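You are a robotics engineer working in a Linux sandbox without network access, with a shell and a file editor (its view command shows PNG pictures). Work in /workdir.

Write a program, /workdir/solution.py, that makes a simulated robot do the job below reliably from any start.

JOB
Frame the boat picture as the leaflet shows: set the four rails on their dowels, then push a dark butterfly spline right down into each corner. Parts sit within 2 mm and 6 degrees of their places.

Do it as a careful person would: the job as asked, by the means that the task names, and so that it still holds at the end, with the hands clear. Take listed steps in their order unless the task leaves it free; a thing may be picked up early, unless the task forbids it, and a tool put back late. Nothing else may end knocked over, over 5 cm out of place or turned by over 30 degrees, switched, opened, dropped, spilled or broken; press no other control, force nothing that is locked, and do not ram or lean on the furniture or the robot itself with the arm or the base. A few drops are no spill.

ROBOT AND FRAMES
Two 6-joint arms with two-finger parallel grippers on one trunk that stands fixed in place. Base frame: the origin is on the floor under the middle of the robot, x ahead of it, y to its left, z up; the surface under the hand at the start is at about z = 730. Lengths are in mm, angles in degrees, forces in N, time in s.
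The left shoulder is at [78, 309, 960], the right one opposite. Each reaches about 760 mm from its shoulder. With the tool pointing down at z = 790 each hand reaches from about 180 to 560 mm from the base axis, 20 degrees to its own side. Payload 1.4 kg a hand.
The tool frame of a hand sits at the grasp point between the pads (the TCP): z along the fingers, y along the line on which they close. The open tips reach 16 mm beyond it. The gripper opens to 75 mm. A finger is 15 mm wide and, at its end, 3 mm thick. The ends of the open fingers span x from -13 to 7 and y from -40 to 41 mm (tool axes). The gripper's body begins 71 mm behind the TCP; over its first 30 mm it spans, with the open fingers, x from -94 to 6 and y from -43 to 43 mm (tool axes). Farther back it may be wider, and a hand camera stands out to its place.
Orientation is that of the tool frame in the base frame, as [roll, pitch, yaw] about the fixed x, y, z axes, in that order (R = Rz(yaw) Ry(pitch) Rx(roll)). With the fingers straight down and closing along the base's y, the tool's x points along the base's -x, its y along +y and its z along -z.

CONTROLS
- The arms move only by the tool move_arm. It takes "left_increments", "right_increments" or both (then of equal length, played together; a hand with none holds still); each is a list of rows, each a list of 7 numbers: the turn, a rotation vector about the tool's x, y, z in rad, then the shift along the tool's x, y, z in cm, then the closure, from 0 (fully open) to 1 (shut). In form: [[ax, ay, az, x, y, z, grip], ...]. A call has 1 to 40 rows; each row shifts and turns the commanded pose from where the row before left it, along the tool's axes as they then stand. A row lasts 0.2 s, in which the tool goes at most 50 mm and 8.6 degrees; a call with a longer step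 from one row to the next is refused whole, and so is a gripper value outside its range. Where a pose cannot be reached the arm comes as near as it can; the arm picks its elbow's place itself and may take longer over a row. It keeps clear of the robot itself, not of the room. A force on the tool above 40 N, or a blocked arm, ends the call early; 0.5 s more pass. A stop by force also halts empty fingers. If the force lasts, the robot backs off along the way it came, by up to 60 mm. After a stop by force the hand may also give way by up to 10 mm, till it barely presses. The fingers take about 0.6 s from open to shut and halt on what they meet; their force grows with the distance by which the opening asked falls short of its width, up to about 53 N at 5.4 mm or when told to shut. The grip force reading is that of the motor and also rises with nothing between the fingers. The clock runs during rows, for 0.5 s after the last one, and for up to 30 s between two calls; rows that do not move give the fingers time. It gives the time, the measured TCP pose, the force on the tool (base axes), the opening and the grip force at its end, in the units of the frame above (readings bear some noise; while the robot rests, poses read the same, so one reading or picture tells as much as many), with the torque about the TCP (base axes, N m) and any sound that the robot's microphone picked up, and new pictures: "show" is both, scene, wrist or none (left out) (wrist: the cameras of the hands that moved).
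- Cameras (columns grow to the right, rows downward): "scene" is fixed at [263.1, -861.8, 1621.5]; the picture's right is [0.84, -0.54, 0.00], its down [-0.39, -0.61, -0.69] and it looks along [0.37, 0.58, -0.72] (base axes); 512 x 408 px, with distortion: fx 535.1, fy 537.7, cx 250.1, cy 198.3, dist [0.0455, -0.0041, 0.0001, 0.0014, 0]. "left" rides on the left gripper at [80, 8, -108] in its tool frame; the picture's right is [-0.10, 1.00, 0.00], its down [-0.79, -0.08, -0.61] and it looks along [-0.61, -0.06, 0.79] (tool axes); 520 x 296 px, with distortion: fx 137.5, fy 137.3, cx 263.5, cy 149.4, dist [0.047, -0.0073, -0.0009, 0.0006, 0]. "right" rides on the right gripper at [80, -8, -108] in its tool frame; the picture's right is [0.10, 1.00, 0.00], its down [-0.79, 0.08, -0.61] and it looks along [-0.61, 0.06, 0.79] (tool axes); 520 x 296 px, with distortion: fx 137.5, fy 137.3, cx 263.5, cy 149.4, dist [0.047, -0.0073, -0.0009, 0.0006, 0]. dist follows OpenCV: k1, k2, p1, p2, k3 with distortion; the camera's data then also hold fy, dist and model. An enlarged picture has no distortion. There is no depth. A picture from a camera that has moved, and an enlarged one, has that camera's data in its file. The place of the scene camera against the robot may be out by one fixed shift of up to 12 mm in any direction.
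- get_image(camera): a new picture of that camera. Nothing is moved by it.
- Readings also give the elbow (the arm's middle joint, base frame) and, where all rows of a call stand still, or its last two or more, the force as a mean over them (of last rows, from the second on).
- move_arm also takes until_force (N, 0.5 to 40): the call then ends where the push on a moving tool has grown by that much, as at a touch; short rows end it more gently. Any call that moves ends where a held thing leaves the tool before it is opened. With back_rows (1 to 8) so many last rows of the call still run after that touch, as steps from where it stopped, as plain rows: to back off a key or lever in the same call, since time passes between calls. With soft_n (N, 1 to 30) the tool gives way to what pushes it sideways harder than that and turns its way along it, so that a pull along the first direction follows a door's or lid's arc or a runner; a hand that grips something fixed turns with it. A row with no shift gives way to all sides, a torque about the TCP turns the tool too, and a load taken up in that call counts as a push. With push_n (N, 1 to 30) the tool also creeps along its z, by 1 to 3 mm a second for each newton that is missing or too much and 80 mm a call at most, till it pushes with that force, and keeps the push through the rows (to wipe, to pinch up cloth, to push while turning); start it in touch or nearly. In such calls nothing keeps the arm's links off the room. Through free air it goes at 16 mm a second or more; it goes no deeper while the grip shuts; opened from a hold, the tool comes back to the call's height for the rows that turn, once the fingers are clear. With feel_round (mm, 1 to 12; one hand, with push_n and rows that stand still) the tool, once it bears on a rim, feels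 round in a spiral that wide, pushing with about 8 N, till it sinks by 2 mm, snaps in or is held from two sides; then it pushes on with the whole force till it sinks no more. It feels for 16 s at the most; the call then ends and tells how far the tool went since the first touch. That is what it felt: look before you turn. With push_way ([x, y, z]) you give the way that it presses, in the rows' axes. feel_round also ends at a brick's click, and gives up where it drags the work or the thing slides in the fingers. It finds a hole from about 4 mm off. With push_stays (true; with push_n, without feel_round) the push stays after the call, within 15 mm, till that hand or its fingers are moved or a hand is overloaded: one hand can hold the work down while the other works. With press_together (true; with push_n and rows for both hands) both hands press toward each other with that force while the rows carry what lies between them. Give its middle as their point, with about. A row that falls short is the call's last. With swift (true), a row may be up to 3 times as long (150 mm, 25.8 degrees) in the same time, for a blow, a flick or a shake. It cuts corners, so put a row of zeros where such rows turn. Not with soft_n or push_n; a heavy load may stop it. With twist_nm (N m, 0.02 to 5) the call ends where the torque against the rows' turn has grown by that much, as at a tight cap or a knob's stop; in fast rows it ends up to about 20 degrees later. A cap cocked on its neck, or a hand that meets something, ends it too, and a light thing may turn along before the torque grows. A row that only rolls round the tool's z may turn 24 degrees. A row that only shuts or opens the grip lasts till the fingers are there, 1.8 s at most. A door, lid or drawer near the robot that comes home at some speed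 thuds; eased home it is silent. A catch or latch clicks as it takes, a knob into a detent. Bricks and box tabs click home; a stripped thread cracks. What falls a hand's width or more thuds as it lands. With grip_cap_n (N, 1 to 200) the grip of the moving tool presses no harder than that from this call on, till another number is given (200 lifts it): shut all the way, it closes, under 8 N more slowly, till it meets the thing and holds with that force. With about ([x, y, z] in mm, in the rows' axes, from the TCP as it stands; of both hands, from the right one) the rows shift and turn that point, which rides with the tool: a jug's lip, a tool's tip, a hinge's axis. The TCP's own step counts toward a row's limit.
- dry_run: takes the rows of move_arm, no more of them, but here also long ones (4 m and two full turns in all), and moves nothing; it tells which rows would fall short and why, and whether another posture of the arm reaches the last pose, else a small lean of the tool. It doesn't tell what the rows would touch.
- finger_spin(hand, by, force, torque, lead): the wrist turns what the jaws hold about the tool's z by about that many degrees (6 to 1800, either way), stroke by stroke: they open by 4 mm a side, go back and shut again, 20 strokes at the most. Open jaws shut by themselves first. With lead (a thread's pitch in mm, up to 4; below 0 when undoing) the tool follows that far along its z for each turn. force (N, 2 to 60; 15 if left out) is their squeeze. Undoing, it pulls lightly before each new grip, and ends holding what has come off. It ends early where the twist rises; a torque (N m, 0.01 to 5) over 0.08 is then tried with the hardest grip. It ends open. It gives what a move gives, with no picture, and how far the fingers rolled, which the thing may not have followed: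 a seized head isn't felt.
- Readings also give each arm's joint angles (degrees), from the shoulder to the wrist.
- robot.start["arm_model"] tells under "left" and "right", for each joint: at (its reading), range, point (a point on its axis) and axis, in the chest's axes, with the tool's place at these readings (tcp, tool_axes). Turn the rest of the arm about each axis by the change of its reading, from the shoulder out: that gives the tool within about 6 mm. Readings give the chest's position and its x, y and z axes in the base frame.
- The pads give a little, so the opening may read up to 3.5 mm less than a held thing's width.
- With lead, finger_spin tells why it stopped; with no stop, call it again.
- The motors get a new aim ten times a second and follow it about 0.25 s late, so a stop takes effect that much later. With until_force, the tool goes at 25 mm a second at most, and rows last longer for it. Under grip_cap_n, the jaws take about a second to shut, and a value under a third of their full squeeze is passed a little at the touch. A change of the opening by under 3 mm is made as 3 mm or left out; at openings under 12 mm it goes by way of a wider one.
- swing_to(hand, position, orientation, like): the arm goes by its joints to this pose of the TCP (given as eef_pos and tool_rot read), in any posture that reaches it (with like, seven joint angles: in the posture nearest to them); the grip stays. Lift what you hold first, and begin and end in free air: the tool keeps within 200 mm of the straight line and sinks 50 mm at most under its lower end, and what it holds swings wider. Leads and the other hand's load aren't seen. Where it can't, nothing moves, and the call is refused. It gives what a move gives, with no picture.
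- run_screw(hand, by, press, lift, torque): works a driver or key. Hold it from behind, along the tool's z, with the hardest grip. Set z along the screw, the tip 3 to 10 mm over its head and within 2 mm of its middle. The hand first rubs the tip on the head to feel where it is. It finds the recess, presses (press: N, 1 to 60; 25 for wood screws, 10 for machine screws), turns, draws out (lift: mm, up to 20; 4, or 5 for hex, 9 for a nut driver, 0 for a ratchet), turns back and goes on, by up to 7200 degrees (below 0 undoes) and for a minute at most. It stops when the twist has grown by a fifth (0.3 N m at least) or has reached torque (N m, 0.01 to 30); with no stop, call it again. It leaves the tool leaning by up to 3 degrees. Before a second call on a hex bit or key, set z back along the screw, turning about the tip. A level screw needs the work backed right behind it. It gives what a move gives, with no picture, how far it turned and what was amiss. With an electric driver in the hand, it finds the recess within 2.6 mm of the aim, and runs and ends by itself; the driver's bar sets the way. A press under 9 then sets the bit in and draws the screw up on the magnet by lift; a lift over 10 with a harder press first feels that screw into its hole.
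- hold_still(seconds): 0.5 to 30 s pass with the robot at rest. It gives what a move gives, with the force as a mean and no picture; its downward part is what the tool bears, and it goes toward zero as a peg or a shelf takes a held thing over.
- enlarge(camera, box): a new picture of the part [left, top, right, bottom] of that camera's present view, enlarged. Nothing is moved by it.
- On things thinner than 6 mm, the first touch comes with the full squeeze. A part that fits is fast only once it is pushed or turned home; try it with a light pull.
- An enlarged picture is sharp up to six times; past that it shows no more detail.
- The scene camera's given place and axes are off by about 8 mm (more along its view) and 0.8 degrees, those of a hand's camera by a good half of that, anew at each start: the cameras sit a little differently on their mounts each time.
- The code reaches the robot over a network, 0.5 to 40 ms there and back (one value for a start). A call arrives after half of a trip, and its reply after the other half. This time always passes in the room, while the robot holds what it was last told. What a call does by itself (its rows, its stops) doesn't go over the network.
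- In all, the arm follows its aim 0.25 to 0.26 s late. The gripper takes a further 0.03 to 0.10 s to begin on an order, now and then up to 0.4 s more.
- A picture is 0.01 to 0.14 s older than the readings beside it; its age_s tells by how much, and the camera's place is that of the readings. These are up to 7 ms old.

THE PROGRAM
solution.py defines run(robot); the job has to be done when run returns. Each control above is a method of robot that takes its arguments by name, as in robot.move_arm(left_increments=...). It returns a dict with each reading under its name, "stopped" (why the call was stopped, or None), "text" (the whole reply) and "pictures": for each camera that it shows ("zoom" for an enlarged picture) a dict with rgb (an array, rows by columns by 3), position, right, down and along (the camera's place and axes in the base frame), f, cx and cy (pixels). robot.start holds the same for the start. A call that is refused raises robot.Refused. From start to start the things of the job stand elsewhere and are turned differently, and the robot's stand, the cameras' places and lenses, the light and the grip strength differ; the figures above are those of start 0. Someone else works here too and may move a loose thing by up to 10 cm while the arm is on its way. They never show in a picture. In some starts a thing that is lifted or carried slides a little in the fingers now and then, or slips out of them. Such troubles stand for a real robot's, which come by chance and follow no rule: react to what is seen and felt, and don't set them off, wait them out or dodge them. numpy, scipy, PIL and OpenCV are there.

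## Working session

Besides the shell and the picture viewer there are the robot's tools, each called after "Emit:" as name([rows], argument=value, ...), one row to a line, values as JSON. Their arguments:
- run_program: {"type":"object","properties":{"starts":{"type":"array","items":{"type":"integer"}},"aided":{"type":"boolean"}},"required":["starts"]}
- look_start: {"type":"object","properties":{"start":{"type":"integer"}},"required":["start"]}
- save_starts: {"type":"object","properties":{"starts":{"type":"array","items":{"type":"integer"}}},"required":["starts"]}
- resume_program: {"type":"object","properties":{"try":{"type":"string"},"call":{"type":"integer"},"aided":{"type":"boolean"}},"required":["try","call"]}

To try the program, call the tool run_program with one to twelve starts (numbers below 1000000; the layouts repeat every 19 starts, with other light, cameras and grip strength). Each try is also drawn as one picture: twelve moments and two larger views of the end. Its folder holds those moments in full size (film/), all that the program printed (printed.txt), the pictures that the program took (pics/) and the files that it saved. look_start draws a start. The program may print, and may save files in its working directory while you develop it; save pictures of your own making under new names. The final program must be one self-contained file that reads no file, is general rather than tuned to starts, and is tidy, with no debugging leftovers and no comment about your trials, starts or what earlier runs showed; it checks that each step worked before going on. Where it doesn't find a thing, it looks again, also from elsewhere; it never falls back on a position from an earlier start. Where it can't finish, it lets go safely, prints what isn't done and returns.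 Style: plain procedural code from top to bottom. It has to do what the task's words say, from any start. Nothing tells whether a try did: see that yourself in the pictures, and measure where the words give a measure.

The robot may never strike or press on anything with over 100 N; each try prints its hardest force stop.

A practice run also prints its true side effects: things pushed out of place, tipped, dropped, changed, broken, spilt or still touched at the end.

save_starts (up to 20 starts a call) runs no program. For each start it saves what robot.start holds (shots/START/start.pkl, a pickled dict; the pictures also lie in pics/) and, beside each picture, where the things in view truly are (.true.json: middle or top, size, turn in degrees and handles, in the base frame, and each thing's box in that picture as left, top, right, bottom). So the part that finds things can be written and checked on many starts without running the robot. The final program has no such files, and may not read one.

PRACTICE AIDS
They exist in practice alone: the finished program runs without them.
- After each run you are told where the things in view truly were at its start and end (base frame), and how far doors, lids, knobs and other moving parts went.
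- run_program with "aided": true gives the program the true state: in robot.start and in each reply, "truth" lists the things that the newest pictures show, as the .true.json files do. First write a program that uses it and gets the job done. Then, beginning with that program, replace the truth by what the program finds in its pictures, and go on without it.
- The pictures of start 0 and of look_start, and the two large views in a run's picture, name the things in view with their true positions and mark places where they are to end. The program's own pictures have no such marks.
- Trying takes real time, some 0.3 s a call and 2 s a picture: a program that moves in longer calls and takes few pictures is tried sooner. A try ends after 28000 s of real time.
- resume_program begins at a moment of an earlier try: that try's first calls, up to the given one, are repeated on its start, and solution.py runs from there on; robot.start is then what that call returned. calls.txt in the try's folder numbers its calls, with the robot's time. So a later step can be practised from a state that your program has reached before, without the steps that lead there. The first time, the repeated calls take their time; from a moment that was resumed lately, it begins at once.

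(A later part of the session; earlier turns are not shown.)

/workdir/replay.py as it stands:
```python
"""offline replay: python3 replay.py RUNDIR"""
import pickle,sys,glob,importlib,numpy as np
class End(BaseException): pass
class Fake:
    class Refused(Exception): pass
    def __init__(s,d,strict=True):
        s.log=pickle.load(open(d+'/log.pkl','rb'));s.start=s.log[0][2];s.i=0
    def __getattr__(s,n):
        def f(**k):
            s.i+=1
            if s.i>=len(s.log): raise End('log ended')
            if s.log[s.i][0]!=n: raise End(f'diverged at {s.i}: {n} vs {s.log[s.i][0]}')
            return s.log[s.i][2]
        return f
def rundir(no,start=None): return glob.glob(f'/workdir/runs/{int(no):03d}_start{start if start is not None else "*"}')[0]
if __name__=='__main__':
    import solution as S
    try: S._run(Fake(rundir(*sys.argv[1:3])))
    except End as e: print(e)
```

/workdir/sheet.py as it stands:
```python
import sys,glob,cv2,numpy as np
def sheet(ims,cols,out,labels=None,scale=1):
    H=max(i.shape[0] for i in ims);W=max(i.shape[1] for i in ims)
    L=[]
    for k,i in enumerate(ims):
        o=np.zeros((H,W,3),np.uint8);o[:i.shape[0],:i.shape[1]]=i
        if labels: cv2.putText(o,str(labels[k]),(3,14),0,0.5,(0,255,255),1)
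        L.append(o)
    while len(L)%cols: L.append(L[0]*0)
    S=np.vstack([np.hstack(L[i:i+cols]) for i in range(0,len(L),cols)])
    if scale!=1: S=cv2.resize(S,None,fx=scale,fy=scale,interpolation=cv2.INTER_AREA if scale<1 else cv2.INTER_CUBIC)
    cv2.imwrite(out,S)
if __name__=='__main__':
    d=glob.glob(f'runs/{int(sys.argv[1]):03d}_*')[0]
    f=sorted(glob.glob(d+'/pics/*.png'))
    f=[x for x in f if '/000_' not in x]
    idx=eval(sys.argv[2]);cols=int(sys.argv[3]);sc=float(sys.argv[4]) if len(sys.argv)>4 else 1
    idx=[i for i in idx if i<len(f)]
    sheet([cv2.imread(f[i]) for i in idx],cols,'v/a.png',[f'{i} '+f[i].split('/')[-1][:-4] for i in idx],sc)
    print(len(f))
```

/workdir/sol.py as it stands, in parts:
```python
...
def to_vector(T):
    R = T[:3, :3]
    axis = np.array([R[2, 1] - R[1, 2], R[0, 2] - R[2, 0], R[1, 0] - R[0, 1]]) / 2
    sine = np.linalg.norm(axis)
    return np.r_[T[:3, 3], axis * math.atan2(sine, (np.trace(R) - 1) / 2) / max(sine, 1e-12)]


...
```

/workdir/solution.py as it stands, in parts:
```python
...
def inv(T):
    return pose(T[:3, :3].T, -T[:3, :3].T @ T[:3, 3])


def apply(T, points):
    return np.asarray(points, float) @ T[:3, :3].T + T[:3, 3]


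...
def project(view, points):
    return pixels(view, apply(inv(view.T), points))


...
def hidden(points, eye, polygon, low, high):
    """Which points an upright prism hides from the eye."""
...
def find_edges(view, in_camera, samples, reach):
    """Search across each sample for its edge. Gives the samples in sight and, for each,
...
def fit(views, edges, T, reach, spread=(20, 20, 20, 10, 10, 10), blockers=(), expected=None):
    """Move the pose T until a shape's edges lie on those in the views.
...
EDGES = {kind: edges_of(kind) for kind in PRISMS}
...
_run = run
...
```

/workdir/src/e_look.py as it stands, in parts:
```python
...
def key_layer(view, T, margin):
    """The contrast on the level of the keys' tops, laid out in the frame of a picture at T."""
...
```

```bash
cd /workdir && awk '($1>=515 && $1<=601) || ($1>=805 && $1<=886)' runs/011_start4/notes.txt | uniq | cut -c1-150
```

```text
515   shut 21.1 22.0 [-0.8, -0.7, -0.8] [6.2, 2.2, 2.4]
517     in hand 0.84 0.85 99 [0.0, 0.1, 0.2, -0.6, -0.4, 0.8]
517 put in spline 1
519     picture 0.43 305 [0.0, 0.3, 0.5, 0.1, -0.0, -0.0]
519     picture 0.86 522 [-4.2, 2.8, 1.5, 0.4, -0.0, -2.3]
519     picture 0.44 308 [-0.2, 0.4, 0.9, 0.1, -0.0, -0.3]
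520     in hand 0.83 0.83 96 [0.0, -0.1, -0.1, 0.1, 0.1, -0.1]
522     in hand 0.94 0.94 102 [0.0, -0.0, -0.1, 0.0, 0.0, -0.0]
522     picture 0.91 195 [0.1, 0.5, -0.5, 0.2, -0.1, 0.2]
522    line up 0.25 30.05 30.09 [0.0, -0.2, 30.1, -0.0, 0.1, -0.2]
524     in hand 0.88 0.88 97 [0.0, 0.0, 0.0, 0.1, -0.1, 0.1]
524     picture 0.92 191 [-0.3, 0.4, -0.1, 0.1, -0.1, -0.1]
524    line up 0.21 21.19 21.2 [0.2, -0.1, 21.2, 0.0, -0.0, -0.0]
526     in hand 0.87 0.87 96 [0.3, 1.3, 2.0, -0.5, -0.7, 0.5]
526     picture 0.83 124 [-0.5, 0.5, 0.9, 0.0, 0.1, 0.0]
526    line up 0.47 20.22 20.44 [-0.0, 0.5, 20.3, -0.5, -0.6, 0.5]
528     in hand 0.85 0.85 95 [0.1, 0.4, 0.8, -0.3, -0.3, 0.3]
528     picture 0.97 93 [1.2, -0.6, -0.7, 0.1, 0.1, -0.2]
528    line up 1.03 19.35 19.57 [0.4, 0.8, 19.5, -0.8, -0.6, 1.2]
530     in hand 0.93 0.93 102 [-0.6, -1.7, -2.8, 0.7, 1.0, -0.8]
530     picture 0.87 181 [-0.0, 0.2, -0.2, 0.2, -0.0, 0.1]
530    line up 1.36 15.16 15.39 [-0.8, -1.0, 15.3, 0.3, 0.6, 0.3]
532     in hand 0.9 0.9 99 [0.0, 0.0, 0.0, 0.0, 0.1, -0.0]
532     picture 0.9 182 [-0.4, 0.6, 0.6, 0.1, -0.1, -0.1]
532    line up 1.88 15.17 15.45 [-1.2, -1.3, 15.3, 0.2, 0.8, -0.0]
534     in hand 0.9 0.9 99 [0.0, -0.0, -0.1, 0.0, 0.0, 0.1]
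534     picture 0.92 184 [-0.6, 0.8, -0.1, 0.1, -0.1, -0.1]
534    line up 3.03 16.36 16.64 [-2.3, -1.8, 16.5, 0.2, 0.8, 0.1]
536     in hand 0.93 0.93 101 [-0.0, -0.1, -0.1, -0.1, 0.1, -0.1]
536     picture 0.92 189 [-0.3, 0.4, -0.1, 0.1, -0.1, -0.0]
536    line up 1.48 16.45 16.59 [-1.4, -0.1, 16.5, 0.3, 0.4, -0.3]
538     in hand 0.96 0.96 105 [0.0, 0.3, 0.4, -0.1, -0.1, 0.0]
538     picture 0.91 186 [0.2, 0.2, 0.2, 0.0, -0.0, -0.0]
538    line up 1.03 17.4 17.47 [0.2, 0.9, 17.4, 0.2, -0.2, -0.2]
538    lower [0.2, 0.9, 17.4, 0.2, -0.2, -0.2] [-1.4, 0.1, -1.4] [-5.6, 1.9, 1.1]
539    lower [1.8, 1.3, 12.7, 0.4, -0.7, -0.2] [-0.2, -0.6, -6.2] [-0.8, 0.3, 10.6]
540 put in spline 1
542     picture 0.46 275 [-0.5, -0.3, -0.5, 0.1, -0.0, 0.3]
542     picture 0.86 523 [-1.7, 2.9, 1.1, 0.4, -0.1, 1.7]
542     picture 0.44 285 [0.5, 0.7, 0.3, 0.0, -0.0, -0.3]
543     in hand 0.87 0.87 100 [-0.0, -0.2, -0.3, 0.1, 0.1, -0.1]
545     in hand 0.86 0.86 95 [0.0, 0.0, 0.0, 0.0, -0.0, -0.0]
545     picture 0.89 195 [-0.4, 0.1, -0.6, 0.1, -0.1, 0.1]
545    line up 1.34 30.49 30.52 [0.7, 1.0, 30.5, 0.2, 0.1, -0.5]
547     in hand 0.9 0.9 99 [-0.0, 0.1, 0.1, 0.0, 0.1, -0.0]
547     picture 0.93 173 [0.4, -0.1, -0.6, 0.2, -0.1, -0.1]
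547    line up 1.81 22.4 22.41 [1.0, 1.4, 22.4, 0.3, -0.0, 0.0]
549     in hand 0.93 0.93 102 [0.0, 0.0, 0.1, -0.1, -0.1, 0.1]
549     picture 0.88 155 [0.6, -0.3, -0.0, 0.2, -0.1, -0.0]
549    line up 1.46 19.56 19.57 [0.5, 1.3, 19.6, 0.1, -0.0, 0.2]
551     in hand 0.9 0.9 98 [-0.0, 0.1, 0.1, -0.1, 0.1, -0.1]
551     picture 0.84 178 [-0.3, 0.4, 0.4, 0.2, -0.1, -0.0]
551    line up 1.37 17.56 17.57 [0.6, 1.2, 17.6, 0.0, 0.0, 0.0]
553     in hand 0.95 0.95 104 [-0.2, -0.6, -0.9, 0.2, 0.2, -0.1]
553     picture 0.91 168 [0.3, 0.0, 0.1, 0.2, -0.1, -0.1]
553    line up 0.55 16.15 16.22 [-0.4, 0.2, 16.2, 0.3, 0.2, -0.0]
553    lower [-0.4, 0.2, 16.2, 0.3, 0.2, -0.0] [0.5, -0.5, -1.8] [-6.2, 1.7, 1.4]
554    lower [-0.3, -0.1, 9.5, 0.3, 0.3, 0.1] [0.3, -0.8, -3.3] [-0.5, -0.6, 3.1]
555    lower [-0.6, -0.2, 3.4, 0.3, 0.1, 0.1] [-0.0, -0.6, -2.6] [-1.3, -0.3, 2.4]
558     picture 0.48 314 [-0.2, -0.2, 0.8, 0.1, -0.1, 0.1]
558     picture 0.86 513 [-3.6, 0.9, 1.4, 0.4, -0.1, 1.6]
558     picture 0.48 314 [0.5, 0.5, -0.1, -0.1, 0.0, -0.5]
559     picture 0.85 236 [-0.2, 0.6, 0.6, -0.0, 0.1, -0.1]
559 inspect spline 1 0.82 153 [3.94, 5.48, 6.01] [0.3, 3.5, 5.7, 1.4, -1.5, 0.6]
561   refit spline [0.93, 200, [379.8, 315.4, 743.1], [-3.8, -1.5, -3.9, -0.2, 1.0, 126.8]]
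561 pick left spline [379.8, 315.4, 743.1] 0.0 38.0 [-0.0, -2.5, -16.0, -0.0, -0.0, -90.0]
564   refit spline [0.94, 233, [380.9, 317.1, 742.1], [0.7, -1.8, -1.0, 0.2, -0.6, 0.6]]
564       settle [-2.5, 0.3, 25.9] 1.1 [-1.1, -1.6, 26.0] [1.6, 0.6, 0.6]
565       settle [-0.2, -2.1, 4.2] 0.19 [0.3, -2.5, 2.1] [-1.5, 1.1, 1.7]
566       settle [0.5, -1.6, 1.3] 0.11 [0.5, -1.4, -0.3] [-0.9, -0.4, 1.3]
567       settle [-0.1, -0.7, 0.3] 0.19 [0.2, -0.6, -1.0] [1.8, 0.2, 1.4]
567       settle [-0.1, -0.7, 17.3] 0.19 [0.2, -0.6, 16.0] [1.8, 0.2, 1.4]
568       settle [0.6, 0.3, 2.8] 0.4 [0.2, -0.6, 0.6] [-0.4, -0.7, 2.3]
569       settle [-0.0, -1.1, 0.7] 0.18 [-0.1, -0.8, -0.9] [-4.1, -0.4, 1.2]
570       settle [1.3, -0.0, 0.6] 0.27 [-0.1, -0.1, -1.3] [-4.4, -1.3, 1.7]
571   shut 20.8 22.0 [1.2, 0.3, 0.6] [-1.2, -0.6, 1.1]
573     in hand 0.88 0.88 113 [0.0, 0.9, -0.2, 0.1, -0.1, -0.0]
573 put in spline 1
575     picture 0.61 107 [0.3, -0.5, -2.0, -0.0, -0.0, 0.5]
575     picture 0.84 464 [-1.3, 0.7, 0.3, 0.4, -0.1, 1.7]
575     picture 0.37 191 [-0.2, 0.3, -0.5, -0.0, -0.1, -0.3]
576     in hand 0.85 0.85 109 [-0.0, 0.0, 0.1, 0.0, -0.0, -0.0]
578     in hand 0.88 0.88 106 [0.0, 0.1, 0.2, -0.2, 0.0, -0.1]
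578     picture 0.86 188 [-0.3, 0.4, 0.4, 0.0, 0.0, -0.0]
578    line up 1.78 26.06 26.13 [1.5, 0.9, 26.1, -0.1, -0.2, -0.2]
580     in hand 0.94 0.94 114 [-0.0, 0.1, 0.1, -0.0, 0.0, 0.0]
580     picture 0.88 175 [-0.2, 0.1, -0.4, 0.0, -0.0, -0.1]
580    line up 1.47 23.79 23.89 [1.1, 0.8, 23.8, -0.0, -0.3, -0.0]
582     in hand 0.9 0.9 109 [0.0, -0.1, -0.1, 0.0, 0.0, -0.0]
582     picture 0.42 102 [-4.1, 5.1, 13.9, 0.1, 0.0, 0.1]
583 put in spline 1
585     picture 0.58 286 [0.1, 0.1, -0.4, -0.1, 0.1, -0.2]
585     picture 0.83 481 [-1.6, 0.8, 1.6, 0.4, -0.1, 1.6]
585     picture 0.47 279 [0.4, 0.1, -0.3, -0.1, 0.1, -0.5]
586     in hand 0.83 0.83 106 [-0.0, -0.2, -0.3, 0.2, -0.0, 0.1]
588     in hand 0.9 0.9 110 [0.0, -0.0, -0.0, -0.1, 0.1, -0.1]
588     picture 0.78 136 [-0.1, 1.0, -0.6, 0.0, -0.0, -0.1]
588    line up 0.57 30.44 30.46 [-0.0, -0.6, 30.5, 0.2, -0.1, 0.1]
590     in hand 0.9 0.9 110 [-0.0, 0.1, 0.2, 0.1, 0.2, -0.0]
590     picture 0.8 173 [-0.8, 0.4, -0.4, -0.0, 0.0, -0.1]
590    line up 0.62 23.5 23.5 [0.6, -0.2, 23.5, 0.4, -0.0, 0.1]
592     in hand 0.9 0.9 111 [0.0, 0.1, 0.1, -0.1, -0.1, 0.0]
592     picture 0.81 172 [-0.2, 0.4, -0.4, 0.2, 0.1, 0.1]
592    line up 0.72 23.24 23.28 [0.7, 0.2, 23.3, 0.2, 0.1, -0.1]
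594     in hand 0.91 0.91 112 [0.0, -0.0, -0.0, 0.0, -0.0, 0.1]
594     picture 0.58 125 [-0.7, 0.9, 1.6, 0.1, 0.1, -0.0]
595 put in spline 1
597     picture 0.44 287 [-0.3, 0.3, 0.5, 0.0, 0.1, 0.0]
597     picture 0.83 472 [-2.2, 1.2, 1.6, 0.4, -0.1, 1.5]
597     picture 0.48 277 [-0.1, -0.3, 0.4, -0.0, 0.0, -0.5]
598     in hand 0.84 0.84 107 [-0.0, -0.2, -0.2, 0.0, -0.2, 0.0]
600     in hand 0.83 0.83 101 [0.0, 0.0, 0.0, -0.1, 0.0, -0.0]
600     picture 0.7 76 [-1.5, 0.9, 0.1, 0.0, 0.0, 0.2]
601 put in spline 1
805     in hand 0.98 0.98 129 [-0.0, 0.3, -0.2, -0.4, -0.3, -0.0]
805 put in spline 2
807     picture 0.91 483 [1.0, -0.1, -1.3, 0.0, 0.2, -0.0]
808     in hand 0.91 0.91 120 [-0.0, -0.0, -0.1, 0.0, -0.1, 0.1]
810     in hand 0.91 0.91 116 [0.0, 0.0, 0.0, 0.0, -0.0, -0.0]
810     picture 0.87 632 [-0.2, 0.6, -1.1, 0.2, 0.4, -0.1]
810    line up 3.3 28.68 28.76 [2.0, -2.6, 28.7, -0.1, -0.2, 0.1]
812     in hand 0.9 0.9 114 [0.0, -0.2, -0.2, -0.2, -0.4, 0.3]
812     picture 0.89 537 [-0.3, -0.2, -0.9, 0.2, 0.5, 0.0]
812    line up 2.94 21.89 22.07 [2.1, -1.8, 22.0, -0.2, -0.5, 0.5]
814     in hand 0.8 0.82 96 [-0.7, 2.9, 4.5, -1.6, 0.5, -1.4]
814     picture 0.89 549 [0.1, 0.1, -1.2, 0.2, 0.5, 0.0]
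814    line up 2.95 22.9 23.06 [-0.0, 3.2, 23.0, -1.9, 0.5, -1.0]
816     in hand 0.9 0.9 102 [0.4, -1.3, -2.0, 0.4, -0.0, 0.8]
816     picture 0.87 395 [-1.0, -0.4, -1.3, 0.3, 0.4, -0.1]
816    line up 2.53 16.94 17.06 [-0.2, -2.4, 17.0, -0.7, 0.4, -0.1]
818     in hand 0.93 0.93 106 [0.1, -0.1, -0.3, 0.1, 0.1, 0.3]
818     picture 0.9 508 [0.6, 1.4, -1.1, 0.4, 0.6, 0.2]
818    line up 2.84 16.37 16.54 [-0.1, -2.8, 16.5, -0.2, 0.5, 0.2]
820     in hand 0.91 0.91 105 [0.0, -0.2, -0.4, 0.3, 0.0, -0.1]
820     picture 0.86 371 [-1.2, -0.9, -1.4, 0.4, 0.4, -0.3]
820    line up 2.75 16.35 16.45 [-0.2, -2.7, 16.4, 0.1, 0.3, 0.3]
822     in hand 0.9 0.9 104 [0.0, -0.0, -0.1, 0.1, -0.3, 0.2]
822     picture 0.89 567 [-0.6, 0.3, -0.9, 0.4, 0.5, -0.0]
822    line up 2.81 15.95 15.97 [-0.1, -2.7, 16.0, 0.0, -0.1, 0.5]
824     in hand 0.94 0.94 118 [0.0, -0.2, -0.2, 0.0, 0.0, -0.1]
824     picture 0.87 519 [-0.5, 0.1, -1.7, 0.4, 0.4, -0.0]
824    line up 2.65 16.1 16.19 [-0.2, -2.6, 16.1, -0.1, -0.3, 0.3]
826     in hand 0.88 0.88 102 [-0.2, 0.5, 0.8, -0.4, 0.2, -0.2]
826     picture 0.91 537 [-0.5, 0.1, -1.1, 0.5, 0.5, -0.0]
826    line up 2.2 16.57 16.6 [-0.3, -2.1, 16.6, -0.5, -0.1, 0.0]
828     in hand 0.98 0.98 112 [0.1, 0.0, 0.0, 0.1, 0.1, -0.1]
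828     picture 0.91 451 [0.3, 0.5, -1.5, 0.4, 0.6, 0.1]
828    line up 2.0 16.69 16.73 [-0.2, -1.9, 16.7, -0.4, 0.1, -0.1]
829 put in spline 2
831     picture 0.87 709 [0.2, 0.2, 0.0, 0.4, 0.2, 0.2]
832     in hand 0.89 0.89 118 [0.3, -1.5, -2.4, 1.0, -0.3, 0.4]
834     in hand 0.81 0.83 98 [-0.6, 2.4, 3.8, -1.4, 0.5, -0.9]
834     picture 0.94 513 [0.2, -0.6, -0.4, 0.2, 0.3, -0.0]
834    line up 2.61 31.64 31.74 [0.1, 2.7, 31.7, -0.8, 0.3, -0.7]
836     in hand 0.96 0.96 122 [0.7, -2.1, -3.5, 1.1, -0.5, 1.0]
836     picture 0.89 509 [0.3, 0.5, -1.4, 0.2, 0.3, 0.1]
836    line up 1.28 19.73 19.84 [1.2, -0.0, 19.8, 0.5, -0.3, 0.4]
838     in hand 0.92 0.92 117 [-0.0, -0.2, -0.2, 0.1, 0.1, -0.1]
838     picture 0.9 609 [-0.4, -0.0, -0.7, 0.3, 0.4, -0.0]
838    line up 2.19 18.1 18.15 [1.3, -1.7, 18.1, 0.2, -0.1, 0.4]
840     in hand 0.95 0.95 122 [0.0, -0.0, -0.0, -0.1, 0.2, -0.1]
840     picture 0.89 385 [-0.5, -1.0, -0.9, 0.1, 0.3, -0.1]
840    line up 1.42 16.99 17.0 [1.4, 0.0, 17.0, 0.2, 0.0, 0.3]
842     in hand 0.95 0.95 122 [-0.0, 0.1, 0.1, 0.0, -0.2, -0.1]
842     picture 0.89 457 [-0.9, -0.8, -0.0, 0.1, 0.3, -0.2]
842    line up 2.2 14.71 14.76 [1.5, 1.6, 14.7, 0.1, -0.1, 0.2]
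844     in hand 0.94 0.94 119 [0.0, 0.0, 0.1, -0.0, -0.0, 0.2]
844     picture 0.91 608 [-0.3, 0.1, -0.5, 0.2, 0.3, 0.0]
844    line up 1.49 15.44 15.5 [1.3, -0.5, 15.5, -0.1, -0.2, 0.4]
846     in hand 0.91 0.91 118 [0.1, -0.1, -0.2, -0.0, -0.1, 0.1]
846     picture 0.9 563 [-0.7, 0.0, -1.0, 0.2, 0.4, -0.1]
846    line up 2.78 15.93 15.99 [1.1, -2.4, 16.0, -0.4, -0.2, 0.5]
848     in hand 0.84 0.85 107 [-0.3, 1.1, 1.7, -0.5, 0.4, -0.4]
848     picture 0.9 584 [-0.2, 0.2, -0.8, 0.2, 0.4, -0.0]
848    line up 0.98 18.41 18.54 [-0.2, -0.7, 18.5, -0.7, 0.4, -0.5]
848    lower [-0.2, -0.7, 18.5, -0.7, 0.4, -0.5] [0.8, -3.0, 4.2] [-0.4, -0.2, -1.7]
849    lower [-0.2, 0.8, 12.2, -0.4, 0.4, -0.6] [1.7, -2.1, 0.0] [-0.7, 0.3, 2.7]
850 put in spline 2
852     picture 0.89 386 [1.6, -0.4, -1.0, 0.3, 0.1, 0.4]
853     in hand 0.86 0.86 114 [0.2, -1.0, -1.5, 0.7, -0.2, 0.2]
855     in hand 0.89 0.89 113 [-0.0, 0.1, 0.2, -0.3, 0.0, 0.0]
855     picture 0.92 567 [0.6, 0.1, -0.4, 0.3, 0.2, 0.1]
855    line up 0.94 28.39 28.42 [0.1, 0.8, 28.4, 0.2, 0.1, -0.3]
857     in hand 0.87 0.87 111 [-0.0, 0.1, 0.2, -0.1, 0.1, -0.0]
857     picture 0.9 560 [-0.0, 0.0, -1.0, 0.3, 0.3, -0.1]
857    line up 0.43 22.99 23.04 [-0.1, -0.4, 23.0, 0.0, 0.2, -0.3]
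859     in hand 0.85 0.85 108 [0.1, -0.2, -0.3, 0.1, -0.2, 0.0]
859     picture 0.9 429 [-0.8, -0.4, -0.9, 0.2, 0.2, -0.2]
859    line up 1.84 18.66 18.7 [-0.5, -1.6, 18.7, -0.3, -0.1, 0.4]
861     in hand 0.95 0.95 121 [0.0, 0.1, 0.2, 0.0, 0.1, 0.1]
861     picture 0.9 505 [0.3, 0.2, -0.5, 0.2, 0.2, 0.1]
861    line up 0.53 17.16 17.16 [-0.4, -0.2, 17.2, -0.0, 0.0, 0.5]
861    lower [-0.4, -0.2, 17.2, -0.0, 0.0, 0.5] [-1.1, -0.9, 0.9] [-0.9, -0.8, 2.1]
862    lower [-1.0, 0.6, 8.6, -0.1, 0.0, 0.3] [-1.0, 0.0, 0.3] [0.1, 0.4, 1.9]
863    lower [-0.8, 0.3, 4.4, -0.1, 0.0, 0.4] [-1.1, -0.4, -0.2] [-1.6, -0.2, 2.6]
866     picture 0.89 817 [-0.4, 0.0, 0.3, 0.3, 0.1, 0.1]
867     picture 0.93 349 [0.2, -0.3, -0.2, 0.1, 0.2, -0.0]
867 inspect spline 2 0.91 149 [1.08, 1.63, 1.79] [-0.3, 0.9, 1.7, 0.5, -0.5, 0.5]
870     picture 0.34 291 [-0.9, 0.1, 1.0, -0.1, 0.1, -0.2]
870     picture 0.83 614 [0.3, 1.8, -0.3, 0.3, 0.1, 1.4]
870     picture 0.32 254 [0.1, 0.6, 1.9, 0.0, -0.0, -0.2]
870       settle [1.9, 3.0, 28.4] 1.08 [0.4, 1.6, 30.6] [-5.3, -3.3, 1.0]
871       settle [-2.2, -0.6, 4.8] 0.57 [-3.4, -1.1, 4.2] [-1.2, -0.3, 2.2]
872       settle [-1.7, -0.2, 1.0] 0.39 [-2.3, -0.7, 1.6] [1.4, 0.5, -0.1]
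873       settle [-1.5, -0.1, 0.4] 0.39 [-1.4, -0.6, 1.0] [-5.0, -2.4, 1.3]
873       settle [-1.5, -0.1, 8.4] 0.39 [-1.4, -0.6, 9.0] [-5.0, -2.4, 1.3]
874       settle [-0.6, 0.2, 3.2] 0.18 [-1.0, -0.7, 2.6] [-1.7, -1.9, 1.3]
875       settle [0.2, 0.2, 1.0] 0.36 [-0.7, -0.7, 0.8] [-1.8, -1.1, 2.6]
876   pressed [-2.0, -2.3, -2.2] 0.9 [5.2, 5.7, 20.6] t: 1025.4
879     picture 0.92 694 [-0.1, 0.7, 1.4, 0.4, -0.1, 0.6]
880     picture 0.92 379 [0.0, 0.3, 0.2, 0.2, -0.1, 0.1]
880 inspect spline 2 0.99 196 [1.56, 2.85, 3.75] [0.8, -0.4, 3.3, -1.5, -2.6, -0.3]
883     picture 0.43 235 [0.1, -0.2, -0.4, 0.1, 0.2, -0.5]
885     picture 0.89 374 [0.5, -0.6, -1.4, 0.1, -0.2, -0.3]
886     picture 0.84 314 [-0.6, 0.1, 1.3, -0.1, -0.0, -0.1]
886 inspect spline 2 0.89 157 [0.41, 0.24, 0.44] [0.2, 0.2, 0.3, 0.3, -0.6, 0.2]
```

```bash
cd /workdir && cat > grab.py <<'E'
"""python3 grab.py NO START: keep every fit of a run (views, start pose, result) in /tmp/fNO_START.pkl"""
import sys,copy
from rp import *
no,start=map(int,sys.argv[1:3])
d=rundir(no,start)
sp=importlib.util.spec_from_file_location('old',f'/workdir/ver/{no:03d}.py');S=importlib.util.module_from_spec(sp);sp.loader.exec_module(S)
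r=Fake(d);out=[];fit=S.fit;V={}
names={id(S.picture_edges):'picture',id(S.finger_edges):'finger',**{id(e):k for k,e in S.EDGES.items()}}
def spy(views,edges,T,reach,spread=(20,20,20,10,10,10),blockers=(),**k):
    res=fit(views,edges,T,reach,spread,blockers,**k)
    for v in views:
        if id(v) not in V: V[id(v)]=(v,{a:b for a,b in vars(v).items() if a!='light'})
    out.append(dict(call=r.i,who=sys._getframe(1).f_code.co_name,what=names[id(edges)],views=[V[id(v)][1] for v in views],T=T,reach=reach,spread=spread,blockers=blockers,res=res.T,score=res.score,hits=res.hits,
      seated=set(S.W.seated),held=S.W.held and vars(copy.deepcopy(S.W.held)),pic=S.W.picture,keys=S.W.keys,mount=dict(S.W.mount),wood=dict(S.W.wood)))
    return res
S.fit=spy
try: S._run(r)
except End as e: print(e)
pickle.dump(out,open(f'/tmp/f{no}_{start}.pkl','wb'))
E
cat > ld.py <<'E'
import solution as S, pickle, numpy as np, cv2, time
from types import SimpleNamespace as N
from sheet import sheet
W=S.W; W.robot=N()
def load(no,start):
    O=[N(**o) for o in pickle.load(open(f'/tmp/f{no}_{start}.pkl','rb'))]
    return O
def use(o):
    W.seated=set(o.seated);W.held=o.held and N(**o.held);W.picture=o.pic;W.keys=o.keys;W.mount=o.mount;W.wood=o.wood
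    return [N(**v,light=(v['rgb'].astype(np.float32)/255)**2.2) for v in o.views]
def edges(o): return S.picture_edges if o.what=='picture' else S.EDGES[o.what]
def draw(view,e,T,blockers=(),sc=1.5,crop=None,gain=1):
    im=cv2.resize((255*(view.rgb[...,::-1]/255)**gain).astype(np.uint8),None,fx=sc,fy=sc,interpolation=cv2.INTER_CUBIC)
    if e is not None:
      A=e(view,S.apply(S.inv(T),view.T[:3,3]),False)
      for place,prism in blockers: A=A[~S.hidden(S.apply(S.inv(place)@T,A[:,:3]),S.apply(S.inv(place),view.T[:3,3]),*prism)]
      A,found,n,w=S.find_edges(view,S.inv(view.T)@T,A,2)
      u=S.project(view,S.apply(T,A[:,:3]));er=abs(((found-u)*n).sum(1))
      for p,k in zip(u,(er<1)&(w>0)): cv2.circle(im,tuple(int(x) for x in ((p+.5)*sc-.5)*8),9,(0,255,0) if k else (255,0,255),-1,cv2.LINE_AA,3)
    if crop:
        c=(S.project(view,T[None,:3,3])[0]*sc).astype(int);im=cv2.getRectSubPix(im,(2*crop,2*crop),(float(c[0]),float(c[1])))
    return im
E
(python3 grab.py 11 4 & python3 grab.py 11 5; wait)
cat > q4.py <<'E'
from ld import *
O=load(11,4);ims=[];lab=[]
for c in (522,528,805,810,814,836):
    o=max((o for o in O if o.call==c and o.what=='spline'),key=lambda o:o.score);v=use(o)[0]
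    ims+= [draw(v,None,o.res,sc=3,crop=190,gain=.6),draw(v,edges(o),o.res,sc=3,crop=190,gain=.6)];lab+=[f'{c} f={v.f:.0f}',f'{o.score:.2f}']
sheet(ims,4,'v/a.png',lab)
E
python3 q4.py
```

```text
[('long', 0), ('long', 1), ('short', 0), ('short', 1), ('spline', 2)]
[('long', 0), ('long', 1), ('short', 0), ('short', 1), ('spline', 0)]
```

View /workdir/v/a.png

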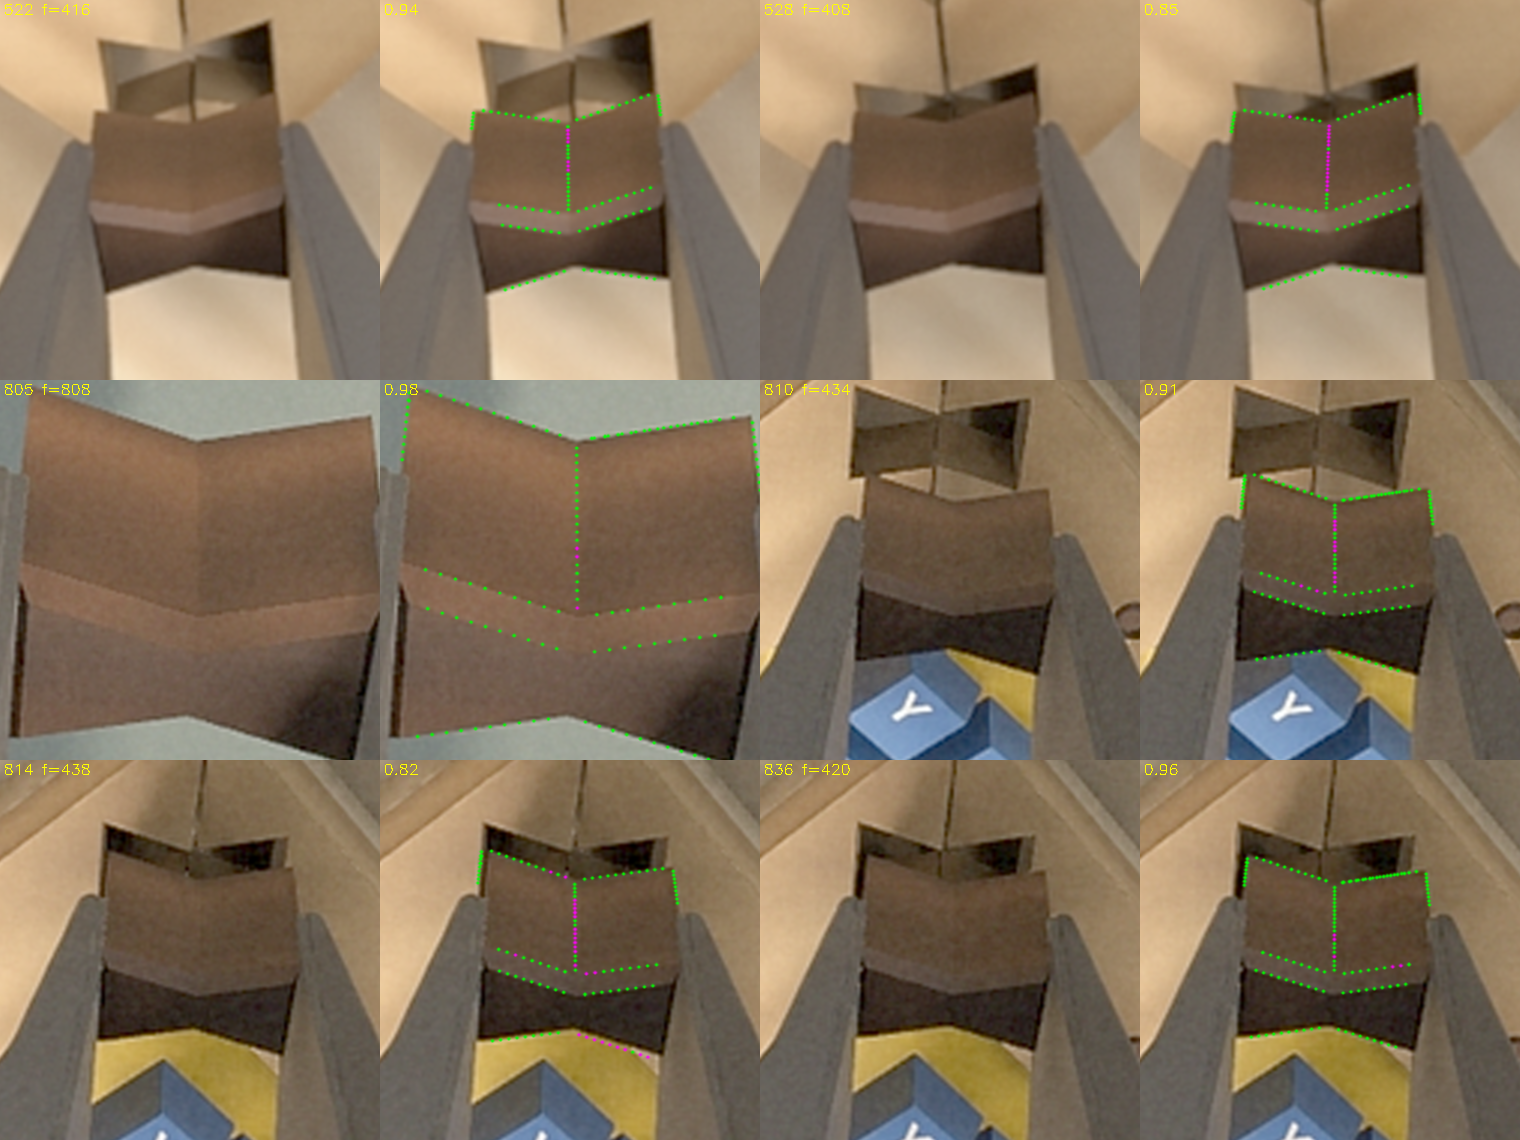

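```bash
cd /workdir && cat j1.py; cat > q5.py <<'E'
from ld import *
O=load(11,4)
ims=[];lab=[]
for c in (519,575,870,883):
    o=[o for o in O if o.call==c and o.what=='picture'][0];v=use(o)[0]
    L=S.key_layer(v,o.pic,24)
    ims+=[draw(v,S.picture_edges,o.res,o.blockers,sc=1),cv2.resize(np.clip(128+100*L[...,::-1],0,255).astype(np.uint8),None,fx=2.5,fy=2.5),cv2.resize(np.clip(128+100*W.keys[...,::-1],0,255).astype(np.uint8),None,fx=2.5,fy=2.5)]
    lab+=[str(c),'',''];print(c,S.to_vector(S.inv(o.pic)@o.T)*S.DEG)
sheet(ims,3,'v/a.png',lab)
E
python3 q5.py
```

```text
from solution import *
import sys
from replay import rundir
np.set_printoptions(precision=2,suppress=True,linewidth=200,legacy='1.25')
def series(no,start):
    L=pickle.load(open(rundir(no,start)+'/log.pkl','rb'))
    class R: start=L[0][2]
    start_up(R);out=[]
    for i,(n,k,a) in enumerate(L[1:],1):
        if 't' in a: W.now=a
        for h in HANDS:
            if n=='move_arm' and h+'_increments' in k:
                qs=[joints_for(h,W.aim[h])]
                for r in k[h+'_increments']:
                    W.aim[h]=W.aim[h]@from_vector([*np.array(r[3:6])*10,*r[:3]]);qs.append(joints_for(h,W.aim[h]))
                if a['stopped'] or 'push_n' in k: W.aim[h]=read_pose(h)
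                out.append((i,h,np.array(qs),read_joints(h),joints_for(h,read_pose(h)),a['t']))
    return out
if __name__=='__main__':
    O=series(10,4);prev={}
    for i,h,qs,q,q2,t in O:
        if h in prev and any(a<=i<=b for a,b in eval(sys.argv[1])):
            print(i,h[0],len(qs)-1,'dcmd',*[f'{v:6.2f}' for v in qs[-1]-qs[0]],'| dq',*[f'{v:6.2f}' for v in q2-prev[h]],'| err',*[f'{v:5.2f}' for v in q2-qs[-1]])
        prev[h]=q2
519 [20. -2.  0.  0.  0.  0.]
575 [19. -0.  0.  0.  0.  0.]
870 [-21.9  -2.3   0.    0.    0.    6. ]
883 [-19.   0.   0.   0.   0.   0.]
```

View /workdir/v/a.png

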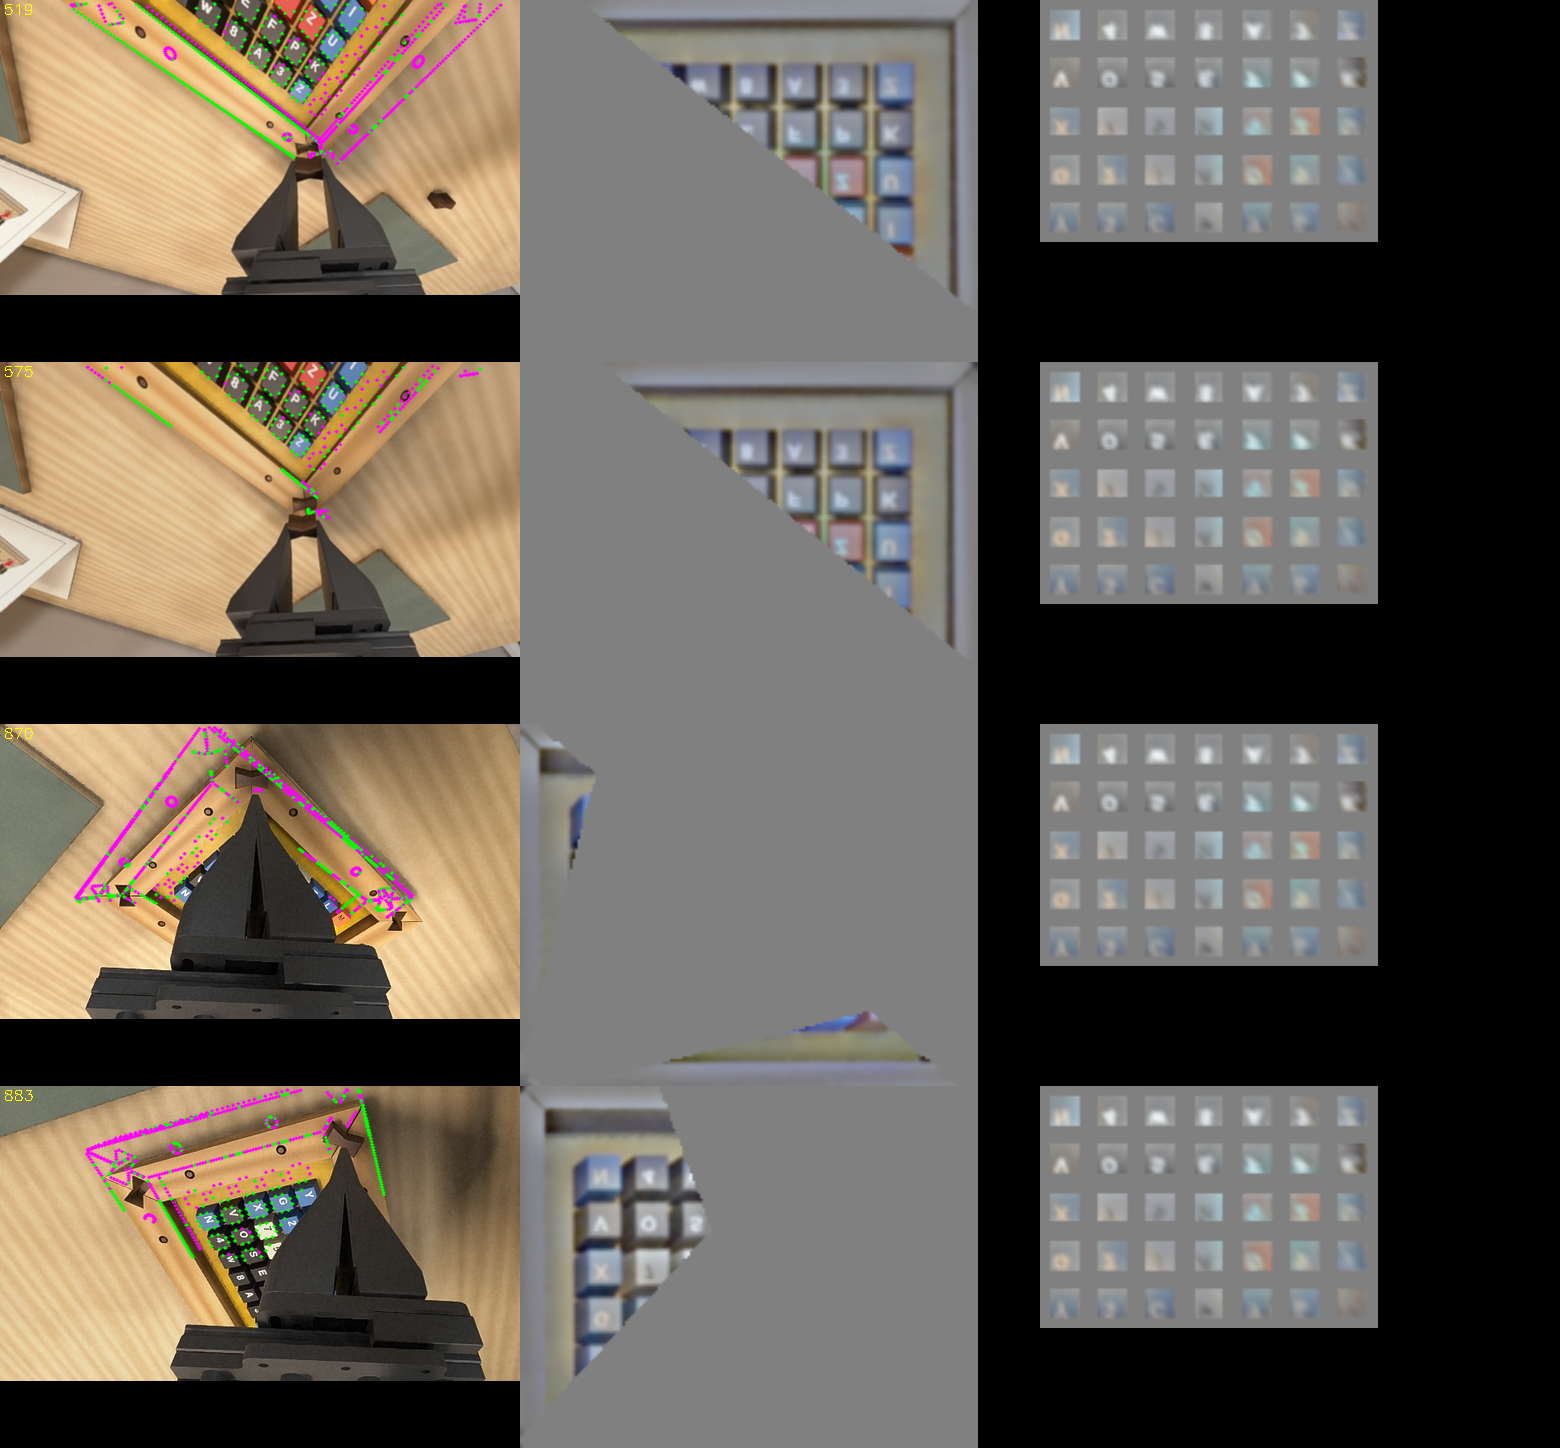

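```bash
cd /workdir && sed -i 's/O=series(10,4)/O=series(int(sys.argv[2]),int(sys.argv[3]))/' j1.py && python3 j1.py "[(248,304),(448,500)]" 11 4
```

```text
248 l 34 dcmd -46.45 -13.96  28.05 -13.13  14.50 129.63 | dq -46.26 -14.65  27.97 -12.85  14.26 128.98 | err  0.15  0.11 -0.90  0.38 -0.40 -0.62
252 l 5 dcmd  -0.68  -0.41   4.99  -5.77  -0.59  -0.02 | dq  -0.62  -0.21   5.82  -5.73  -0.11   0.26 | err  0.21  0.31 -0.07  0.42  0.08 -0.33
255 l 2 dcmd  -0.27  -0.62   1.28  -1.79  -0.51  -0.05 | dq  -0.33  -0.74   1.70  -2.21  -0.20  -0.10 | err  0.15  0.19  0.36  0.01  0.39 -0.39
258 l 2 dcmd  -0.05   0.16   0.02  -0.45  -0.39   0.00 | dq  -0.09   0.11  -0.10  -0.35  -0.52   0.05 | err  0.11  0.14  0.23  0.11  0.26 -0.34
261 l 2 dcmd   0.02   0.20  -0.03  -0.16  -0.09  -0.04 | dq   0.02   0.07  -0.11   0.04   0.00   0.02 | err  0.11  0.01  0.15  0.32  0.36 -0.28
264 l 2 dcmd   0.04   0.19   0.01  -0.18  -0.08  -0.04 | dq   0.00  -0.02   0.05  -0.10  -0.06  -0.01 | err  0.08 -0.20  0.18  0.40  0.38 -0.25
267 l 2 dcmd   0.05   0.19   0.02  -0.15  -0.06  -0.04 | dq   0.04   0.15  -0.04  -0.25   0.01  -0.08 | err  0.07 -0.24  0.11  0.30  0.45 -0.30
270 l 2 dcmd   0.05   0.18  -0.00   0.01  -0.05  -0.02 | dq   0.08   0.05   0.08  -0.27   0.03   0.06 | err  0.10 -0.36  0.20  0.03  0.53 -0.21
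273 l 2 dcmd   0.05   0.12  -0.06   0.23  -0.06  -0.02 | dq   0.11   0.12  -0.09   0.11  -0.02   0.03 | err  0.16 -0.36  0.16 -0.10  0.57 -0.16
276 l 2 dcmd   0.06   0.06  -0.01   0.16  -0.03  -0.02 | dq   0.02   0.57  -0.64   0.18  -0.30   0.03 | err  0.12  0.15 -0.46 -0.07  0.30 -0.11
279 l 2 dcmd   0.06  -0.31   0.44   0.01   0.16   0.01 | dq  -0.03  -0.23   0.55  -0.27  -0.09  -0.13 | err  0.03  0.23 -0.35 -0.36  0.05 -0.25
282 l 5 dcmd  -0.00  -2.09  -2.23   4.32  -0.00  -0.00 | dq   0.08  -1.80  -1.95   4.34   0.07   0.06 | err  0.11  0.51 -0.07 -0.34  0.12 -0.19
283 l 3 dcmd   0.10  -0.10   0.02  -0.19   0.27  -0.28 | dq   0.02   0.03  -0.22   0.05   0.02   0.01 | err  0.03  0.63 -0.31 -0.09 -0.13  0.10
287 l 3 dcmd  -0.11   0.81   1.16  -2.20  -0.01  -0.20 | dq  -0.05   0.21   0.64  -1.12   0.04   0.01 | err  0.09  0.03 -0.83  0.99 -0.08  0.32
290 l 4 dcmd  -0.15   0.96   1.11  -2.09  -0.05  -0.18 | dq  -0.10   0.73   1.62  -2.72  -0.03  -0.05 | err  0.14 -0.20 -0.32  0.37 -0.06  0.45
293 l 2 dcmd  -0.04   0.37   0.02  -0.15   0.02  -0.07 | dq  -0.00   0.55   0.02  -0.29   0.10  -0.06 | err  0.18 -0.02 -0.31  0.24  0.02  0.46
296 l 2 dcmd  -0.05   0.04  -0.04   0.08  -0.01  -0.05 | dq  -0.11  -0.01   0.09   0.06  -0.02   0.00 | err  0.11 -0.07 -0.18  0.22  0.01  0.51
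299 l 2 dcmd  -0.03   0.03  -0.06   0.04   0.05   0.00 | dq  -0.05   0.02  -0.03  -0.00  -0.01  -0.15 | err  0.09 -0.08 -0.15  0.17 -0.05  0.36
302 l 6 dcmd   0.00   0.82   0.58  -1.40   0.00   0.00 | dq   0.04   0.66   0.61  -1.35  -0.06   0.03 | err  0.12 -0.24 -0.12  0.22 -0.11  0.39
303 l 6 dcmd   0.00   0.94   0.53  -1.47   0.00   0.00 | dq  -0.01   0.80   0.48  -1.21   0.06   0.00 | err  0.12 -0.38 -0.17  0.48 -0.05  0.39
304 l 2 dcmd   0.00   0.13   0.06  -0.19   0.00   0.00 | dq   0.04   0.03   0.07  -0.09   0.00   0.04 | err  0.15 -0.48 -0.16  0.57 -0.05  0.43
448 r 20 dcmd  20.59 -15.82  30.93 -15.04   0.23 113.59 | dq  20.43 -16.18  30.64 -14.17  -0.03 112.84 | err  0.14  0.67 -0.86  0.65 -0.55 -0.35
452 r 4 dcmd   0.01   1.33   1.83  -3.46   0.47   0.32 | dq   0.09   0.77   2.29  -3.58   0.52   0.29 | err  0.23  0.11 -0.40  0.53 -0.49 -0.38
455 r 2 dcmd  -0.19   0.54   0.48  -1.02  -0.01   0.04 | dq  -0.09   0.49   0.70  -1.14   0.09   0.11 | err  0.33  0.06 -0.18  0.41 -0.39 -0.31
458 r 2 dcmd  -0.20   0.29   0.03  -0.30  -0.03  -0.04 | dq  -0.15   0.35   0.07  -0.59   0.10   0.05 | err  0.38  0.12 -0.14  0.12 -0.26 -0.22
461 r 2 dcmd  -0.19   0.20  -0.13   0.12  -0.03  -0.10 | dq  -0.27   0.29  -0.34  -0.08  -0.04  -0.07 | err  0.30  0.21 -0.35 -0.08 -0.26 -0.19
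464 r 2 dcmd  -0.03  -0.06   0.18   0.10  -0.02  -0.15 | dq   0.02   0.12   0.02   0.08  -0.01   0.02 | err  0.35  0.39 -0.51 -0.10 -0.26 -0.02
467 r 2 dcmd  -0.04  -0.16   0.19   0.04  -0.06  -0.15 | dq  -0.04  -0.06   0.43  -0.01   0.02   0.05 | err  0.34  0.49 -0.27 -0.15 -0.17  0.18
470 r 2 dcmd  -0.06  -0.16  -0.09   0.08  -0.10  -0.16 | dq  -0.10   0.04  -0.18   0.23  -0.05  -0.10 | err  0.30  0.69 -0.36  0.00 -0.12  0.24
473 r 2 dcmd   0.03  -0.21   0.06  -0.06   0.02  -0.10 | dq   0.08  -0.50   0.60  -0.18   0.05   0.08 | err  0.36  0.39  0.18 -0.13 -0.10  0.42
476 r 2 dcmd  -0.02   0.10  -0.33   0.04  -0.11  -0.17 | dq   0.01  -0.02  -0.30  -0.04  -0.02  -0.08 | err  0.39  0.27  0.22 -0.20 -0.01  0.51
479 r 6 dcmd   0.00   1.06   0.52  -1.58   0.00   0.00 | dq   0.02   0.83  -0.23  -0.69   0.05   0.12 | err  0.41  0.04 -0.53  0.69  0.05  0.62
480 r 5 dcmd  -0.00  -3.26  -1.98   5.24  -0.00  -0.00 | dq  -0.03  -2.67  -1.46   4.00  -0.04  -0.13 | err  0.38  0.63 -0.02 -0.55  0.01  0.50
481 r 3 dcmd   0.39   0.12  -0.31   0.60  -0.07   0.31 | dq   0.17   0.16  -1.10   1.12  -0.10  -0.03 | err  0.16  0.66 -0.81 -0.04 -0.02  0.16
485 r 4 dcmd   0.09   1.31   1.60  -2.82  -0.05  -0.06 | dq   0.11   0.68   2.24  -2.57   0.02   0.11 | err  0.19  0.04 -0.17  0.21  0.05  0.33
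488 r 2 dcmd  -0.00   0.70   0.21  -1.07  -0.09  -0.08 | dq  -0.00   1.06  -0.18  -0.66  -0.01  -0.00 | err  0.18  0.40 -0.56  0.63  0.13  0.40
491 r 2 dcmd  -0.00   0.12   0.27  -0.67  -0.03  -0.08 | dq   0.03   0.25  -0.08  -0.53  -0.02  -0.07 | err  0.21  0.53 -0.92  0.77  0.14  0.42
494 r 2 dcmd   0.00  -0.00   0.30  -0.34  -0.01  -0.08 | dq  -0.02  -0.04   0.81  -0.91  -0.04  -0.02 | err  0.19  0.49 -0.40  0.20  0.12  0.48
497 r 5 dcmd   0.00   0.84   0.39  -1.23   0.00   0.00 | dq   0.03   0.56   0.31  -1.09   0.01  -0.07 | err  0.22  0.22 -0.49  0.34  0.13  0.41
498 r 7 dcmd   0.00   1.25   0.48  -1.72   0.00   0.00 | dq   0.01   1.04   0.68  -1.81   0.05   0.01 | err  0.23  0.01 -0.28  0.26  0.18  0.42
499 r 3 dcmd   0.00   0.00   0.00   0.00   0.00   0.00 | dq   0.05   0.04   0.11  -0.15  -0.00  -0.05 | err  0.28  0.05 -0.17  0.10  0.18  0.36
500 r 7 dcmd   0.00  -4.59  -2.48   7.07   0.00   0.00 | dq   0.10  -3.83  -2.43   6.40   0.04   0.00 | err  0.38  0.82 -0.12 -0.57  0.21  0.37
```

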